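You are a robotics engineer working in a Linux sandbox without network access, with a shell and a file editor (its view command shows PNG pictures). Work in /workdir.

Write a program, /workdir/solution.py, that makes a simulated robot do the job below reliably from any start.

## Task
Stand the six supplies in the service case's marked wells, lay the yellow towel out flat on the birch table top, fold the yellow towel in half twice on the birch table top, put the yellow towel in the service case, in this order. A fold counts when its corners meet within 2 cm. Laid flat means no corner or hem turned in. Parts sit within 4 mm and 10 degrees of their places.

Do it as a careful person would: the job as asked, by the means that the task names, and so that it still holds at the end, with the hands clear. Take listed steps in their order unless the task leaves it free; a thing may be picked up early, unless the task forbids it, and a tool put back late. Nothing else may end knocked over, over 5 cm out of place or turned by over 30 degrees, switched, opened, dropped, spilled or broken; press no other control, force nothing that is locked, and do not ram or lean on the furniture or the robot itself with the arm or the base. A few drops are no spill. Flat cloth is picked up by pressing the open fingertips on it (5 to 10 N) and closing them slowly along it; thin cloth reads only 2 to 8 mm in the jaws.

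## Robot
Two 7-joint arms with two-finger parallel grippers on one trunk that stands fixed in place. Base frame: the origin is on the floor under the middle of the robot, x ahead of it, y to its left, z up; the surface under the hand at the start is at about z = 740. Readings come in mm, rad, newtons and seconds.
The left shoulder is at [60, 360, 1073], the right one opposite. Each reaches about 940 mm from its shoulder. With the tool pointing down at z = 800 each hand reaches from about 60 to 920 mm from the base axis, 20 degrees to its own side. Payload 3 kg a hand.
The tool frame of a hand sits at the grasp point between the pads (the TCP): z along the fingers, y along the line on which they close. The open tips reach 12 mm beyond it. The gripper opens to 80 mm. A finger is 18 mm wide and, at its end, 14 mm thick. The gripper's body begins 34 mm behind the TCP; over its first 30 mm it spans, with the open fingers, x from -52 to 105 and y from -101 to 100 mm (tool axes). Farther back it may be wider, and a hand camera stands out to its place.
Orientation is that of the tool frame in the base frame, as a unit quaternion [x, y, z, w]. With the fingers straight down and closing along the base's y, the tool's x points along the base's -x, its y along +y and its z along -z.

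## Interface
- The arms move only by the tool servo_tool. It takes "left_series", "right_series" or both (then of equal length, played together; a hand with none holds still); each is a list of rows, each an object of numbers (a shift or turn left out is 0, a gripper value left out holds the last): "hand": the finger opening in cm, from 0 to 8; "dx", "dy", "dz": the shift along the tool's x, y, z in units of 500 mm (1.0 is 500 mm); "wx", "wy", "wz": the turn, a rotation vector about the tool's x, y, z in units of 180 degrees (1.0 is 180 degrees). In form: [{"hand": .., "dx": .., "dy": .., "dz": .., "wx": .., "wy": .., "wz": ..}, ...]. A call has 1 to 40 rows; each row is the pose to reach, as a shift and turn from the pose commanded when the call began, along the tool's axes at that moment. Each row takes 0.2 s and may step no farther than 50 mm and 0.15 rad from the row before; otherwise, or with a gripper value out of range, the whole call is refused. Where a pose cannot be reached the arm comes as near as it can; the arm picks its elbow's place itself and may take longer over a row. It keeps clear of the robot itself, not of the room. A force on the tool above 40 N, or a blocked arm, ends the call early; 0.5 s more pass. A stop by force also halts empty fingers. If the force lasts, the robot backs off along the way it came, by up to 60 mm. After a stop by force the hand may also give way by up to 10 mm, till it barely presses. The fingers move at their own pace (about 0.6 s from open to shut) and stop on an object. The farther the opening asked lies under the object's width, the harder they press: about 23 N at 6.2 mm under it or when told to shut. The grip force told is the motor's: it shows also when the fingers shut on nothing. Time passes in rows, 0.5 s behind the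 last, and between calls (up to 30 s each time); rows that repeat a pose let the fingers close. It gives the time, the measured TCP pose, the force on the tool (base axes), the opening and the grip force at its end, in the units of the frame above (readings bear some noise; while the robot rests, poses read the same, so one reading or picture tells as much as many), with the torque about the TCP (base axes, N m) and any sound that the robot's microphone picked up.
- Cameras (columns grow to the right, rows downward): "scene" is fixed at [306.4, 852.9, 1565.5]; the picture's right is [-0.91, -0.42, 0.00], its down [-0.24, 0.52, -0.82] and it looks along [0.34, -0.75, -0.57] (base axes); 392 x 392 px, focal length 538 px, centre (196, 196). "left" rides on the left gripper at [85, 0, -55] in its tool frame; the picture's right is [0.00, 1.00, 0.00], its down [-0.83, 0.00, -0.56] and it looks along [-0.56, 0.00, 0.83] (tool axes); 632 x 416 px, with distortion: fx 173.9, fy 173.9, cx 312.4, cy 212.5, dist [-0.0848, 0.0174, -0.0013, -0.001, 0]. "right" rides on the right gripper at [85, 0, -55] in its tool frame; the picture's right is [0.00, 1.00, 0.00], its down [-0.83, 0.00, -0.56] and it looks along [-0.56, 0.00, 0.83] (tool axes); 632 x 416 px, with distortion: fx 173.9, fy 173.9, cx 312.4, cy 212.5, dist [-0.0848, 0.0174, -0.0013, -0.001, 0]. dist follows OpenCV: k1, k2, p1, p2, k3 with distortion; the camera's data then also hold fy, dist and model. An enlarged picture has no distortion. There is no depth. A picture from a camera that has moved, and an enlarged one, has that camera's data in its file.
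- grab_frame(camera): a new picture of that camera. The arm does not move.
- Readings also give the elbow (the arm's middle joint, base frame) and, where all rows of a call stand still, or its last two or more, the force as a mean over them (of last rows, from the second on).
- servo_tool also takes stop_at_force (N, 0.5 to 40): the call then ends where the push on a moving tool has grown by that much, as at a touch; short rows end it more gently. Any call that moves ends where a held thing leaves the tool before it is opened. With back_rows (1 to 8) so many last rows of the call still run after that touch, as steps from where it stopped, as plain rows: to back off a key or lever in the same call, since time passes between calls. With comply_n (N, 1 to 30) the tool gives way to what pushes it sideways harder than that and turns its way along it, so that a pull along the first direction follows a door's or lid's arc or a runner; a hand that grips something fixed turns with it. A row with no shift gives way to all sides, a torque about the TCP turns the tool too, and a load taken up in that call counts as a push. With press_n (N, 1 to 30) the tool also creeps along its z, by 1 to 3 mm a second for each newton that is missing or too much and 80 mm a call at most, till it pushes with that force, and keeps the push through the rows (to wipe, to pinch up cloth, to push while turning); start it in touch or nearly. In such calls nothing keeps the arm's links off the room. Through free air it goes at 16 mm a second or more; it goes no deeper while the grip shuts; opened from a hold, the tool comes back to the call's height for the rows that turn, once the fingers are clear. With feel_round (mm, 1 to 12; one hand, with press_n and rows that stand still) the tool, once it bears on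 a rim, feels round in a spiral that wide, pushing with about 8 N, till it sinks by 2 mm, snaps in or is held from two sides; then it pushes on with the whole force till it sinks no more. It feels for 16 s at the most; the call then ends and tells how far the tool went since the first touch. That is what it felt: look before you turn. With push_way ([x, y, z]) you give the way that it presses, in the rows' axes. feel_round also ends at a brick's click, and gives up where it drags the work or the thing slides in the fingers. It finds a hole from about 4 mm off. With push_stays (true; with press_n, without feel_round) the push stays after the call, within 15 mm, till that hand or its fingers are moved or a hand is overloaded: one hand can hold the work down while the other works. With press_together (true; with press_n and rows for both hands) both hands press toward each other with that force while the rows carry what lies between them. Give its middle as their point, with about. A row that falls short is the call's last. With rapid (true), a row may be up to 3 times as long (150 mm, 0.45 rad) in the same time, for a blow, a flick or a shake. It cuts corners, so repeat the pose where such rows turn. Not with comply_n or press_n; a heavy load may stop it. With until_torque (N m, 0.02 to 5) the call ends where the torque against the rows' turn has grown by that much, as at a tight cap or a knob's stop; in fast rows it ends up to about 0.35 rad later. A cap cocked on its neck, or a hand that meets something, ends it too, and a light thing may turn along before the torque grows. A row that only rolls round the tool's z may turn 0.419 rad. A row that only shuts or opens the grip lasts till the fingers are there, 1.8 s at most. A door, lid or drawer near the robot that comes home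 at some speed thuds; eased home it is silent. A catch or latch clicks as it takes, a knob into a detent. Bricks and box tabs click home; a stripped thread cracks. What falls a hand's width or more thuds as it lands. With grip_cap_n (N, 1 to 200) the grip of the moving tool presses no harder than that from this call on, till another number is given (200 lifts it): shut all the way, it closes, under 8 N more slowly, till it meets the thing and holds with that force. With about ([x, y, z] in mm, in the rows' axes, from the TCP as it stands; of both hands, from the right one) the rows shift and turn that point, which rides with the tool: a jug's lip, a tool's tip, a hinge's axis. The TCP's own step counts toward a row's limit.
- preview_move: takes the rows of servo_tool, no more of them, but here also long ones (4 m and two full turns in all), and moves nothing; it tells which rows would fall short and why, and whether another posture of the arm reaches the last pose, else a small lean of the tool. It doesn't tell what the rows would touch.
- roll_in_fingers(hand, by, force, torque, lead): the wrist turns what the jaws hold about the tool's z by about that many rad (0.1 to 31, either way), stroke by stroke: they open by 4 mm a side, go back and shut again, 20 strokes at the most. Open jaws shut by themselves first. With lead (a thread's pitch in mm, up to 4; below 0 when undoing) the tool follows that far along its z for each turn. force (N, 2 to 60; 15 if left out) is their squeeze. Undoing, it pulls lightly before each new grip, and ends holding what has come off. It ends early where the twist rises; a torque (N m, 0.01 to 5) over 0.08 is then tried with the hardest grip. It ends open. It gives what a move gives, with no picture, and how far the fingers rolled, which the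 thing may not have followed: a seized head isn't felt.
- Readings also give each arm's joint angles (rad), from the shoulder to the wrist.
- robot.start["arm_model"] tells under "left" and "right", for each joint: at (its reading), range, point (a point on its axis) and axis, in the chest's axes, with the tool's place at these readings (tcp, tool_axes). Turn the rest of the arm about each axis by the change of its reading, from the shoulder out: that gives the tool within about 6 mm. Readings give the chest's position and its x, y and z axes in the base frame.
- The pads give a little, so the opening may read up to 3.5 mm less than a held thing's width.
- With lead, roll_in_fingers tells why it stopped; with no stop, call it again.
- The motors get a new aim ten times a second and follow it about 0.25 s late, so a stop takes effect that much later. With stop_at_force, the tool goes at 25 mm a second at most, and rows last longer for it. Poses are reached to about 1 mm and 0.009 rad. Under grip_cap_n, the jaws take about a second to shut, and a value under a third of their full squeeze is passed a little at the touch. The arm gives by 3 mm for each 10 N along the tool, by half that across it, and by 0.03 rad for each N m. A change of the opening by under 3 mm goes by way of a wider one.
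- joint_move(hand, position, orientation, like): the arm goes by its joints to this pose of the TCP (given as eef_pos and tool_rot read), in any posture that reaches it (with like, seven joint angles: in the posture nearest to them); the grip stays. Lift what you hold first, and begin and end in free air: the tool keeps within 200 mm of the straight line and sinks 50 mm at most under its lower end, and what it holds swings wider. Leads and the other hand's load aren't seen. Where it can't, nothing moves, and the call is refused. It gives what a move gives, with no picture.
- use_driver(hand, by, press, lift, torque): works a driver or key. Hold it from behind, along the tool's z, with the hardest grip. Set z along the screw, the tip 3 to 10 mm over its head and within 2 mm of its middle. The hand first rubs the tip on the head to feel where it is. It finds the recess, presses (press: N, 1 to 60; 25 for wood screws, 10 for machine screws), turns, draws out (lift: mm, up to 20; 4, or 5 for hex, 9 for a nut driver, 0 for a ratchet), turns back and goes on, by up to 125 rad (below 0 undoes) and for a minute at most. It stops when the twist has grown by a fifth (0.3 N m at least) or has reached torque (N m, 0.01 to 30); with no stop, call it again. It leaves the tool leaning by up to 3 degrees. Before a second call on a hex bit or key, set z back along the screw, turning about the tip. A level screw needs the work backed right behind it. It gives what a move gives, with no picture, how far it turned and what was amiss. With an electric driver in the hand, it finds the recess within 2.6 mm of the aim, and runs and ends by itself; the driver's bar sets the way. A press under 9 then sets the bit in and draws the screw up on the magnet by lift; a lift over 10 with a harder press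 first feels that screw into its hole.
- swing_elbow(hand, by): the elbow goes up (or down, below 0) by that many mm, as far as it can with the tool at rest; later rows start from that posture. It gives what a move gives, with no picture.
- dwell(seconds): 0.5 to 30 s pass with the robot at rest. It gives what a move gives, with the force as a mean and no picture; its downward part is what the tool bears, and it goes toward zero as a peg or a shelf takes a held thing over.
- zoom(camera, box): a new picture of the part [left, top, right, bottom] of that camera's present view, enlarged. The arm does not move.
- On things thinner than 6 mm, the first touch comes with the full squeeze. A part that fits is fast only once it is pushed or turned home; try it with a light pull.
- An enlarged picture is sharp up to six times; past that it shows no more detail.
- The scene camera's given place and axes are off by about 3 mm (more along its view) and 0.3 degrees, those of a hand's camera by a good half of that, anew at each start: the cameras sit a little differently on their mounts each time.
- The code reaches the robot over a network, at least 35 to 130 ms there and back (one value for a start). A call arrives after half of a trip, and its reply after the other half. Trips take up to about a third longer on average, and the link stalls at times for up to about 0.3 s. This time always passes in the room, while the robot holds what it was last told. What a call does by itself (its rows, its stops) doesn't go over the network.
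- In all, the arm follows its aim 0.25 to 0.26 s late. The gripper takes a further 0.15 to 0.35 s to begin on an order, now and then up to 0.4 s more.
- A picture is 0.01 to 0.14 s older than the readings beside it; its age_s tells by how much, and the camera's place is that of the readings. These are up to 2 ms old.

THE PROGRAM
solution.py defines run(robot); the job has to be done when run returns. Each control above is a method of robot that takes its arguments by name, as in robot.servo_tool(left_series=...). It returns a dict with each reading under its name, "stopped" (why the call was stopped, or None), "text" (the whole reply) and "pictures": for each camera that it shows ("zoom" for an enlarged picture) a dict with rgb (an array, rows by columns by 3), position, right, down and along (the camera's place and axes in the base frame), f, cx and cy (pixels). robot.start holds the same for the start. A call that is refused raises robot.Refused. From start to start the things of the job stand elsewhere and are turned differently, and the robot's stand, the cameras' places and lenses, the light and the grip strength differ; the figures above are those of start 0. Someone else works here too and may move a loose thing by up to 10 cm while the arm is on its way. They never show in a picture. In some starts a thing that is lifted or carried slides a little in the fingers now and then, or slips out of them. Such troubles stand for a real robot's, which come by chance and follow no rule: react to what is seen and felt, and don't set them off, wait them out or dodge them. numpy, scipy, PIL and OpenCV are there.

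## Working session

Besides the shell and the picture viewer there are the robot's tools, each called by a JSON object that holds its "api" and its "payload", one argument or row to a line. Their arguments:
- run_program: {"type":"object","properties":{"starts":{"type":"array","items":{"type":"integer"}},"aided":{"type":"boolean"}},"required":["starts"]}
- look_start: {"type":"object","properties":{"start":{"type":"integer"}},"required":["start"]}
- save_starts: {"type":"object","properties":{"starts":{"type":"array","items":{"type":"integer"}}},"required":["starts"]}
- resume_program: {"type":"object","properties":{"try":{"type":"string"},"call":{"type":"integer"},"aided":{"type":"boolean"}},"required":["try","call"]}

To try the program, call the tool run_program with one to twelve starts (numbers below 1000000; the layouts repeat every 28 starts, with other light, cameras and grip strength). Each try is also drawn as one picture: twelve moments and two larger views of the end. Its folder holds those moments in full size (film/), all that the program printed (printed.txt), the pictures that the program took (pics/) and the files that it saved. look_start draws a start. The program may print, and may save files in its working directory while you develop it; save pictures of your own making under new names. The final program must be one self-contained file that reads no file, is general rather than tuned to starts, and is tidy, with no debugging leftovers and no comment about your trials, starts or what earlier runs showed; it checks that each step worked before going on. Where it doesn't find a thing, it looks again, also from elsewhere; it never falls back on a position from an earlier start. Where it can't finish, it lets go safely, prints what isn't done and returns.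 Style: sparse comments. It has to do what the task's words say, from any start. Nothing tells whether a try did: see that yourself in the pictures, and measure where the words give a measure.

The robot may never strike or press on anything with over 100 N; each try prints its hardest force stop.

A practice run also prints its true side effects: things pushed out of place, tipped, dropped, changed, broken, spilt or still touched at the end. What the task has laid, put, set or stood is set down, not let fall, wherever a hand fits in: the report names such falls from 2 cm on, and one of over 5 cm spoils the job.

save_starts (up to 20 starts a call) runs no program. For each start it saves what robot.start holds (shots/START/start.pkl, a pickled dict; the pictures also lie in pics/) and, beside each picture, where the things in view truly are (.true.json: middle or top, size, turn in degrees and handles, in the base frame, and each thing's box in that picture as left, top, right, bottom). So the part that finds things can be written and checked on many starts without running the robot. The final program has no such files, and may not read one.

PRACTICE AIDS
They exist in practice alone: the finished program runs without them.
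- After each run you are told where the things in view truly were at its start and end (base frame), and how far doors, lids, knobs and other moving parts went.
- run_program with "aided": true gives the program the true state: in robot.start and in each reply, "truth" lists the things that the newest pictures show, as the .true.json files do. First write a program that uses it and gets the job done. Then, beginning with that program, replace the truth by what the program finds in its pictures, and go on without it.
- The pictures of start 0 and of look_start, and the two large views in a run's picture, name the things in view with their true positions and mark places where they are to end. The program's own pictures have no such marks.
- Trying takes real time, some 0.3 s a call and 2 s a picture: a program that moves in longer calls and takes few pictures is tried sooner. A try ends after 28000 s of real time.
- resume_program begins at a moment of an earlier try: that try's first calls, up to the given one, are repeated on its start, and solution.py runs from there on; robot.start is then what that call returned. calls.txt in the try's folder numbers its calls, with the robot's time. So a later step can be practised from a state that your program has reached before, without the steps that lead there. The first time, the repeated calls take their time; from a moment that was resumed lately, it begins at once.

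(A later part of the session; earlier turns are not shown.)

```bash
cd /workdir && cat mk.sh && wc -l src/* && cat src/g_fold.py
```

```text
cd /workdir; cat src/a_motion.py src/b_vision.py src/c_find.py src/d_supplies.py src/e_outline.py src/f_towel.py src/g_fold.py src/h_main.py src/dbg.py src/cal.py src/$1.py > solution.py; python3 -c "import ast;ast.parse(open('solution.py').read())"
   223 src/a_motion.py
   127 src/b_vision.py
    74 src/base0.py
   159 src/c_find.py
     1 src/cal.py
   335 src/d_supplies.py
   103 src/dbg.py
    10 src/e0.py
    35 src/e1.py
     6 src/e10.py
     8 src/e11.py
    15 src/e12.py
    19 src/e13.py
    21 src/e14.py
    19 src/e15.py
    25 src/e16.py
    15 src/e17.py
    20 src/e18.py
    18 src/e19.py
    26 src/e2.py
     3 src/e20.py
    23 src/e21.py
    21 src/e22.py
    38 src/e23.py
    45 src/e24.py
    23 src/e25.py
    34 src/e26.py
    25 src/e27.py
    41 src/e28.py
    23 src/e29.py
    36 src/e3.py
     5 src/e30.py
     6 src/e31.py
    31 src/e32.py
    18 src/e33.py
    13 src/e34.py
    13 src/e35.py
    12 src/e36.py
    20 src/e37.py
    19 src/e4.py
    13 src/e5.py
    34 src/e6.py
    16 src/e7.py
    14 src/e8.py
    20 src/e9.py
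    97 src/e_outline.py
   376 src/f_towel.py
   200 src/g_fold.py
    44 src/h_main.py
  2522 total
def strip(outline):
    """The middle of the halved towel, the heading from its hems to its fold, and its width."""
    spine, hems = outline.side(vec(1, 0)).tip, outline.side(vec(-1, 0)).tip
    return (spine + hems) / 2, heading(spine - hems), norm(spine - hems)


class Folder(Towel):
    def straddle(self, poses):
        """Brings the open hands down to their poses, one after the other."""
        for hand in sorted(HANDS, key=lambda h: poses[h][0][0] + 40 * SIDE[h]):
            p, r, gap = poses[hand]
            if norm(self.rig.at(hand) - p) > 70:
                self.hover(hand, p + 60 * UP + 25 * r[:, 0], r, gap)
                self.rig.move(hand, p + 45 * UP, r, gap)
            self.rig.move(hand, p, r, gap, step=20)
        return all(norm(self.rig.at(h) - poses[h][0]) < 5 for h in HANDS)

    def comb(self, end, y, leans=(0, 0)):
        """Lifts the ridge and draws the hanging halves in over the table's edge, so that their hems trail."""
        centre, half, turn = self.span()

        def pose(x, z, tilt=0):
            return bar(vec(self.edge + x, y), CLOTH + z, half, 0, tilt, leans=leans)

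        log(' grip', [self.rig.gap(h) for h in HANDS], wrists(self.rig)); rel(self.rig)
        self.where = vec(self.edge + end - 55, y)
        return (self.holds() and self.both(bar(centre, CLOTH + 190, half, turn, leans=leans), step=20)
                and self.both(bar(vec(self.edge + 160, centre[1]), CLOTH + 190, half, leans=leans), pose(160, 190),
                              pose(-26, 180, -28), step=25, turn=0.1, hold=5)
                and self.both(pose(-26, 76, -28), pose(84, 36, -15), pose(end, 6), step=12) and self.holds())

    def halve(self, outline):
        """Pinches up both ends of the middle line and lets the halves hang from it."""
        rig, sides = self.rig, {h: outline.side(vec(0, SIDE[h])) for h in HANDS}
        if not self.straddle({h: (vec(s.tip + 16 * s.inward, CLOTH + 6), ori(heading(s.inward)), 48) for h, s in sides.items()}):
            return False
        for force in (6, 7, 9):
            empty = [h for h in HANDS if not self.grips(h)]
            if empty and all(self.descend(h, vec(rig.aim[h][0][:2], CLOTH), rig.aim[h][1], 48) for h in empty if force > 6):
                self.pinch(empty, 48, force)
        if not self.comb(172, 0):
            return False
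        return self.both(*[{h: (rig.aim[h][0] + by, None, 22) for h in HANDS}
                           for by in ((0, 0, 0), (0, 0, 0), (34, 0, 3), (34, 0, 60))], step=10)

    def line_up(self, outline, place, line):
        """Slides the folded towel there under the open fingertips, and turns its fold to face this heading."""
        rig = self.rig
        rig.park("left")
        self.hover("right", vec(outline.middle, CLOTH + 40), ori(heading(-outline.side(vec(1, 0)).inward)), 80)
        rig.move("right", vec(outline.middle, CLOTH + 6), step=15)
        if self.bear(right=5):
            rig.move("right", vec(place, rig.aim["right"][0][2]), ori(line), step=6, turn=0.03)
        self.where = rig.at("right")[:2]

    def gather(self, last, **forces):
        """Slides the cloth under the fingertips till the opening is this."""
        rig = self.rig
        for ease in np.linspace(1, 0.6, 8):
            count = max(int(abs(rig.gap(h) - last) / 3.9) for h in forces) + 1
            if self.bear(**{h: force * ease for h, force in forces.items()}) and not rig.play(
                    {h: [(*rig.aim[h], gap) for gap in vec(np.linspace(rig.gap(h), last, count)[1:], last, last)] for h in forces}):
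                return True
        return False

    def ruck(self, hems, line):
        """The fingertips slide in between the two hems and arch the lower one, which would otherwise stay lying."""
        rig, start = self.rig, vec(hems - 17 * toward(line), CLOTH + 2)
        rig.park("left")
        self.hover("right", start + 40 * UP, ori(line), 45)
        rig.move("right", start, ori(line), step=15)
        self.bear(right=3)
        rig.settle("right", vec(start[:2], rig.at("right")[2] + 2.7), ori(line))
        log('  level', rig.at('right')[2])
        rig.shift("right", vec(18 * toward(line), 0), step=2, hold=1)
        closeup(rig)
        self.gather(29, right=6)
        closeup(rig)
        rig.shift("right", 22 * UP, step=4, hold=2)
        closeup(rig)

    def arched(self, hems, line):
        """Whether the table shows under the lifted hems."""
        view = self.eyes.look("right", vec(hems, TABLE), 70)
        bare = (view.read(np.float32(yellow(view)), lifted(Frame(hems, line)(grid(vec(15, 0), 40, 1)), TABLE)) > 0.5).argmax(0)
        log('  notch', bare[::4] - 25, bare[30:51].max() - 25)
        return True

    def take_ridge(self, middle, line, width):
        """Pinches up both ends of the middle line, and lets it down again if the lower hem has not come along."""
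        def pose(z, *gaps):
            poses = bar(middle, CLOTH + z, width / 2 - 14, line - 90, leans=(7, 6))
            return {h: (*poses[h][:2], gap) for h, gap in itertools.zip_longest(HANDS, gaps)}

        rig, hems = self.rig, middle - width / 2 * toward(line)
        self.ruck(hems, line)
        if not self.straddle(pose(5, 45, 33)):
            return False
        rel(rig, wrists(rig)); closeup(rig)
        if self.gather(16, left=4.5, right=7):
            rel(rig); closeup(rig)
            rig.go({h: (rig.aim[h][0] + 0.25 * rig.force(h)[2] * UP, None, 0) for h in HANDS}, hold=5)
            closeup(rig)
            self.both(pose(30), step=4, hold=3)
            log(' ridge', [rig.gap(h) for h in HANDS]); rel(rig)
            if all(1.5 < rig.gap(h) < 11 for h in HANDS) and self.arched(hems, line):
                return True
        self.both(pose(3), pose(3, 14, 14), step=3, hold=3)
        self.gather(48, left=4.5, right=7)
        return False

    def pull_flat(self, middle, line):
        """Slides the strip's halves apart, which takes the ridge out again."""
        start, end = (bar(middle, CLOTH + 5, half, line, gap=80) for half in (120, 136))
        self.release(48)
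        if self.straddle(start) and self.bear(left=5, right=5):
            self.rig.go({h: (vec(p[:2], self.rig.aim[h][0][2]), None, None) for h, (p, _, _) in end.items()}, step=2, hold=2)

    def quarter(self, outline):
        for _ in range(6):
            middle, line, width = strip(outline)
            # At this slant the wrists stay clear of each other.
            place, slant = vec(self.edge + 130, 65), 20
            log('  strip', (middle - place).round(1), round(line, 1))
            if norm(middle - place) > 25 or abs(line - slant) > 8:
                self.line_up(outline, place, slant)
            elif self.take_ridge(middle, line, width):
                return self.comb(200, 45, (8, 2))
            else:
                self.pull_flat(middle, line)
            self.release(24)
            outline = self.overview()
            if not self.folded(outline, 317, 14, 0.92):
                break
        return False

    def take_folded(self, outline, depth):
        """Where both folds meet, one fingertip pins the cloth; the other, flush with the table, pushes all layers up to it."""
        rig, spine = self.rig, outline.side(vec(1, 0))
        line = heading(spine.inward)
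        tip, r = spine.tip + (spine.worth / 2 - 17) * toward(line - 90), ori(line + 90, 0, -2.8)
        sweep = [(vec(tip + (depth - gap / 2) * spine.inward, CLOTH + 6), r, gap) for gap in np.arange(0, depth + 13, 3.6)[::-1]]
        rig.park("right")
        self.hover("left", sweep[0][0] + 50 * UP, *sweep[0][1:])
        rig.move("left", *sweep[0], step=15)
        if not self.bear(left=6):
            return False
        sunk = (rig.aim["left"][0] - sweep[0][0])[2]
        stopped = rig.play({"left": [(p + sunk * UP, r, gap) for p, r, gap in sweep + sweep[-1:] * 3]})
        state(self.rig, ' taken', 'left'); closeup(self.rig, ['left'])
        return not stopped and 2.5 < rig.gap("left") < 20

    def draw_in(self):
        """Draws the towel slantwise over the case's near wall, which keeps it square, and lets its corner down."""
        rig, way, line = self.rig, [], self.case.yaw + 23
        leans = [ori(line - 90, lean) for lean in (-16, -8, 0, 10, 20)]
        r = next((r for r in leans if in_reach("left", vec(self.case(50, 12), RIM), r)), leans[-1])
        for back, z in ((222, 58), (135, 58), (65, 50), (0, 24)):
            p = vec(self.case(50, 12) - back * toward(line), FLOOR + z)
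            while clearance(p, r, 26, self.obstacles) < 5:
                p += UP
            way.append((p, r, None))
        self.where = self.case(0, -43)
        if not rig.path({"left": way}, step=8):
            state(rig, ' in', 'left')
            rig.play({"left": [(p + (gap / 2 - 4) * vec(toward(line), 0), r, gap) for gap in (8, 12, 16, 20, 24, 24, 24)]})

    def folded(self, outline, length, slack, fill):
        """Layers that do not meet make the outline too large or leave gaps at its corners."""
        size, lenience = outline.size(), ramp(self.rig.lateness(), 0.6, 0.9)
        log(' folded?', size.round(1), round(outline.area / size.prod(), 3), pairs(self.rig))
        return (abs(size - [159, length]) < slack + 4 * lenience).all() and outline.area > (fill - 0.03 * lenience) * size.prod()

    def fold(self):
        """Spreads the towel and folds it twice; False if a fold went wrong."""
        outline = self.spread()
        self.tail, self.layered = vec(-1.5, -1.5), True
        for step, length, slack, fill in ((self.halve, 317, 12, 0.93), (self.quarter, 159, 9, 0.95)):
            done = step(outline)
            self.release(24)
            outline = self.overview()
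            if not (self.folded(outline, length, slack, fill) and done):
                return False
        return True

    def pack(self):
        place = self.case(-220, -138)
        for depth in (42, 42, 42, 45, 48, 52, 56):
            outline = self.overview()
            local = self.case.local(outline.points)
            if not self.folded(outline, 159, 14, 0.9):
                break
            if local[:, 0].max() > -104:
                return abs(local - [0, -43]).max() < 113
            if norm(outline.middle - place) > 14:
                self.line_up(outline, place, self.case.yaw)
            elif self.take_folded(outline, depth):
                self.draw_in()
            self.release(24)
        return False
```

```bash
cd /workdir && cat src/a_motion.py src/h_main.py && cat build.py
```

```text
"""Packs the service case: six supplies into their wells, then the towel, spread out and folded twice."""
import itertools
from collections import namedtuple

import cv2
import numpy as np
from scipy import ndimage, optimize
from scipy.spatial.transform import Rotation as Rot

HANDS = ("left", "right")
OTHER = {"left": "right", "right": "left"}
SIDE = {"left": 1.0, "right": -1.0}
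SHOULDER = {h: np.array([60.0, 360.0 * SIDE[h], 1073.0]) for h in HANDS}
UP = np.array([0.0, 0.0, 1.0])
FLIP = np.diag([-1.0, 1.0, -1.0])
TABLE = 740.0
TIP = 12.3
CRUISE = TABLE + 215
ALLOTTED = 2400


class Failed(Exception):
    pass


def vec(*parts):
    return np.hstack(parts).astype(float)


def norm(v):
    return np.linalg.norm(v, axis=-1)


def unit(v):
    v = np.asarray(v, float)
    return v / np.maximum(norm(v), 1e-9)[..., None]


def heading(v):
    return float(np.degrees(np.arctan2(v[1], v[0])))


def toward(deg):
    return np.array([np.cos(np.radians(deg)), np.sin(np.radians(deg))])


def wrap(deg, period=360.0):
    return (deg + period / 2) % period - period / 2


def ori(yaw=0.0, pitch=0.0, roll=0.0):
    """Tool axes: fingers down, leaning by pitch toward the heading yaw; the camera is behind them."""
    return Rot.from_euler("ZYX", [yaw, -pitch, roll], degrees=True).as_matrix() @ FLIP


def angles(r):
    return Rot.from_matrix(r @ FLIP).as_euler("ZYX", degrees=True) * [1, -1, 1]


def wrist_turn(hand, p, yaw):
    """The last joint's angle for a hand at p; it works from about -200 to 110 degrees."""
    return wrap(SIDE[hand] * (yaw - heading(p[:2] - SHOULDER[hand][:2])) + 45) - 45


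def stretch(hand, p, r):
    """Distance from shoulder to wrist; the straight arm measures 719 mm."""
    flange = p - 207 * r[:, 2] - SHOULDER[hand]
    return norm(flange - 88 * unit(flange - (flange @ r[:, 2]) * r[:, 2]))


def in_reach(hand, p, r):
    near = norm(p[:2] - SHOULDER[hand][:2])
    return near > 200 and 215 < stretch(hand, p, r) < 707 and -198 < wrist_turn(hand, p, angles(r)[0]) < 108


def turn_between(a, b):
    return Rot.from_matrix(a.T @ b).as_rotvec()


def blend(a, b, t):
    return a[0] + t * (b[0] - a[0]), a[1] @ Rot.from_rotvec(t * turn_between(a[1], b[1])).as_matrix()


class Rig:
    """Moves to poses given in the base frame, on top of the robot's relative rows."""

    def __init__(self, robot):
        self.robot = robot
        self.last = robot.start
        self.aim = {h: self.pose(h) for h in HANDS}

    def pose(self, hand):
        return vec(self.last[hand + "_eef_pos"]), Rot.from_quat(self.last[hand + "_tool_rot"]).as_matrix()

    def at(self, hand):
        return self.pose(hand)[0]

    def gap(self, hand):
        return self.last[hand + "_finger_gap"]

    def lateness(self):
        """The share of the allotted time that has passed."""
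        return self.last["time_s"] / ALLOTTED

    def squeeze(self, hand):
        return self.last[hand + "_grasp_force"]

    def joints(self, hand):
        return vec(self.last[hand + "_joint angles"])

    def force(self, hand):
        return vec(self.last.get(hand + "_mean force") or self.last[hand + "_wrist_force"])

    def rows(self, hand, track):
        p0, r0 = self.aim[hand]
        rows = []
        for p, r, gap in track:
            step = vec(r0.T @ (p - p0) / 500, turn_between(r0, r) / np.pi)
            rows.append(dict(zip(("dx", "dy", "dz", "wx", "wy", "wz"), map(float, step))))
            if gap is not None:
                rows[-1]["hand"] = float(np.clip(gap / 10, 0, 8))
        return rows

    def play(self, tracks, **options):
        """Runs lists of (position, axes, opening); returns why they stopped early, or None."""
        count = max(len(t) for t in tracks.values())
        for first in range(0, count, 40):
            part = {h: t[first:first + 40] for h, t in tracks.items()}
            self.last = self.robot.servo_tool(**{h + "_series": self.rows(h, t) for h, t in part.items()}, **options)
            stopped = self.last["stopped"]
            for hand, track in part.items():
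                self.follow(hand, track[-1][:2], bool(stopped) or "press_n" in options or "comply_n" in options)
            if stopped:
                return stopped
            if any(norm(self.aim[h][0] - t[-1][0]) > 9 or norm(turn_between(self.aim[h][1], t[-1][1])) > 0.019
                   for h, t in part.items()):
                break
        return None

    def follow(self, hand, aim, lost):
        p, r = self.pose(hand)
        p = p - 0.25 * UP * self.force(hand)[2] * (abs(self.force(hand)[2]) > 2.5)
        off, twist = norm(p - aim[0]), norm(turn_between(aim[1], r))
        shift = 1.0 if lost or off > 3 else 0.25
        self.aim[hand] = (aim[0] + shift * (p - aim[0]), blend(aim, (p, r), 1.0 if twist > 0.02 else 0.2)[1])

    def path(self, ways, step=40.0, turn=0.13, hold=0, **options):
        """Moves the hands together through their waypoints (position, axes, opening); None keeps a value."""
        now = {h: self.aim[h] for h in ways}
        tracks = {h: [] for h in ways}
        for k in range(max(len(w) for w in ways.values())):
            goals = {}
            for hand, way in ways.items():
                p, r, gap = way[min(k, len(way) - 1)]
                goals[hand] = (now[hand][0] if p is None else vec(p), now[hand][1] if r is None else r, gap)
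            count = int(np.ceil(max(max(norm(g[0] - now[h][0]) / step, norm(turn_between(now[h][1], g[1])) / turn, 1)
                                    for h, g in goals.items())))
            for hand, goal in goals.items():
                tracks[hand] += [(*blend(now[hand], goal, (i + 1) / count), goal[2]) for i in range(count)]
                now[hand] = goal[:2]
        return self.play({h: t + t[-1:] * hold for h, t in tracks.items()}, **options)

    def go(self, goals, **options):
        return self.path({h: [g] for h, g in goals.items()}, **options)

    def move(self, hand, p=None, r=None, gap=None, **options):
        return self.go({hand: (p, r, gap)}, **options)

    def shift(self, hand, by, **options):
        return self.move(hand, self.aim[hand][0] + by, **options)

    def settle(self, hand, p, r):
        """Takes out what is left of the pose error."""
        for _ in range(3):
            if norm(self.at(hand) - p) < 0.4 and norm(turn_between(self.pose(hand)[1], r)) < 0.006:
                break
            self.aim[hand] = self.pose(hand)
            self.move(hand, p, r)

    def arc(self, hand, p, r, gap=None, height=CRUISE):
        """Waypoints that rise, swing about the shoulder with the wrist turning the way it can, and end above p."""
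        def polar(q, axes):
            reach, (yaw, pitch, roll) = q[:2] - SHOULDER[hand][:2], angles(axes)
            return vec(norm(reach), heading(reach), max(q[2], height), wrist_turn(hand, q, yaw), pitch, roll)

        way = []
        for far, bearing, z, turn, pitch, roll in np.linspace(polar(*self.aim[hand]), polar(vec(p), r), 4):
            q = vec(SHOULDER[hand][:2] + far * toward(bearing), z)
            way.append((q, ori(bearing + SIDE[hand] * turn, pitch, roll), gap if way else None))
        return way

    def travel(self, hand, p, r, gap=None, height=CRUISE, **options):
        for swivel in (1.2, 0):
            way = self.arc(hand, p, r, gap, height)
            stopped = self.path({hand: way}, **options)
            if not stopped and (norm(self.at(hand) - way[-1][0]) > 8 or (abs(self.joints(hand)[[2, 4]]) > [swivel, 1.6]).any()):
                self.untangle(hand, *way[-1][:2])
            if not stopped and norm(self.aim[hand][0] - p) > 2:
                stopped = self.move(hand, p, r, gap, **options)
            if stopped or abs(self.joints(hand)[2]) < 1.7:
                break
            log('  flipped', hand, wrists(self))
        return stopped

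    def untangle(self, hand, p, r):
        """Goes to a pose by the joints, into the plain elbow-up posture."""
        like = [-SIDE[hand] * np.radians(heading(p - SHOULDER[hand])), 0.3, 0, 1.7, 0, 1.1,
                np.radians(wrist_turn(hand, p, angles(r)[0]))]
        try:
            self.last = self.robot.joint_move(hand=hand, position=p.tolist(), like=[float(a) for a in like],
                                              orientation=Rot.from_matrix(r).as_quat().tolist())
        except self.robot.Refused:
            return
        self.aim[hand] = self.pose(hand)

    def park(self, hand):
        p = vec(400, 560 * SIDE[hand], TABLE + 300)
        if norm(self.at(hand) - p) > 30:
            self.travel(hand, p, ori(), 80)

    def wait(self, seconds):
        self.last = self.robot.dwell(seconds=seconds)


def calibrate(rig, eyes):
    waiting = HANDS
    for x, y in ((350, 200), (380, 130), (350, 330), (420, 450)):
        spots = {h: vec(x, y * SIDE[h], TABLE + 110) for h in waiting}
        rig.path({h: rig.arc(h, p, ori(0, -10), 80) + [(p, None, None)] for h, p in spots.items()})
        waiting = [h for h in waiting if not eyes.calibrate(h)]
        if not waiting:
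            break


def clear_hands(rig):
    """Sets down what a hand still holds, then takes both hands out of the way."""
    for hand in HANDS:
        if rig.gap(hand) > 0.7 and rig.squeeze(hand) > 5:
            rig.move(hand, vec(rig.at(hand)[:2], CLOTH + 10), step=5, stop_at_force=4)
            rig.move(hand, gap=rig.gap(hand) + 12)
    for hand in HANDS:
        rig.park(hand)


def run(robot):
    rig = Rig(robot)
    eyes = Eyes(rig)
    undone = ["standing the supplies in their wells", "laying the towel flat, folding it twice and putting it in the case"]
    try:
        calibrate(rig, eyes)
        supplies = Supplies(rig, eyes)
        supplies.locate_case()
        supplies.stow()
        del undone[0]
        towel = Folder(rig, eyes, supplies.case, supplies.obstacles(None))
        for _ in range(6):
            if towel.fold():
                supplies.stow()
                towel.case, towel.obstacles = supplies.case, supplies.obstacles(None)
                if towel.pack():
                    break
        else:
            raise Failed("the towel did not stay neatly folded")
        print("Done: the supplies stand in their wells and the folded towel lies in the case.")
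    except (Failed, robot.Refused) as trouble:
        print(f"Not done: {'; '.join(undone)} ({trouble}).")
    clear_hands(rig)
import re, ast, builtins, sys
parts = 'a_motion b_vision c_find d_supplies e_outline f_towel g_fold h_main'.split()
DBG = ('log(', 'note(', 'rel(', 'closeup(', 'inhand(', 'state(', 'if job: log(', 'for h in hands: log(')
out = []
for p in parts:
    lines = [l for l in open(f'src/{p}.py').read().strip('\n').split('\n') if not l.strip().startswith(DBG)]
    out.append('\n'.join(lines))
s = '\n\n\n'.join(out) + '\n'
tree = ast.parse(s)
names = {n.id for n in ast.walk(tree) if isinstance(n, ast.Name) and isinstance(n.ctx, ast.Load)}
known = set(dir(builtins)) | {n.id for n in ast.walk(tree) if isinstance(n, ast.Name) and isinstance(n.ctx, ast.Store)}
known |= {n.name for n in ast.walk(tree) if isinstance(n, (ast.FunctionDef, ast.ClassDef))} | {n.arg for n in ast.walk(tree) if isinstance(n, ast.arg)}
known |= {a.asname or a.name for n in ast.walk(tree) if isinstance(n, (ast.Import, ast.ImportFrom)) for a in n.names}
print('undefined', names - known)
used = names | {n.attr for n in ast.walk(tree) if isinstance(n, ast.Attribute)}
print('unused defs', [n.name for n in ast.walk(tree) if isinstance(n, ast.FunctionDef) and n.name not in used and not n.name.startswith('__') and n.name != 'run'])
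for f in ast.walk(tree):
    if isinstance(f, ast.FunctionDef):
        st = {n.id for n in ast.walk(f) if isinstance(n, ast.Name) and isinstance(n.ctx, ast.Store)}
        ld = {n.id for n in ast.walk(f) if isinstance(n, ast.Name) and isinstance(n.ctx, ast.Load)}
        if st - ld - {'_'}: print('unused in', f.name, st - ld - {'_'})
for i, l in enumerate(s.split('\n'), 1):
    if re.search(r'truth|robot\.err|robot\.all|open\(|\boff\(|\brel\(', l): print('LEFT', i, l)
    if len(l) > 130: print('long', i, len(l))
open(sys.argv[1] if len(sys.argv) > 1 else 'solution.py', 'w').write(s)
print(s.count('\n'), 'lines')
```

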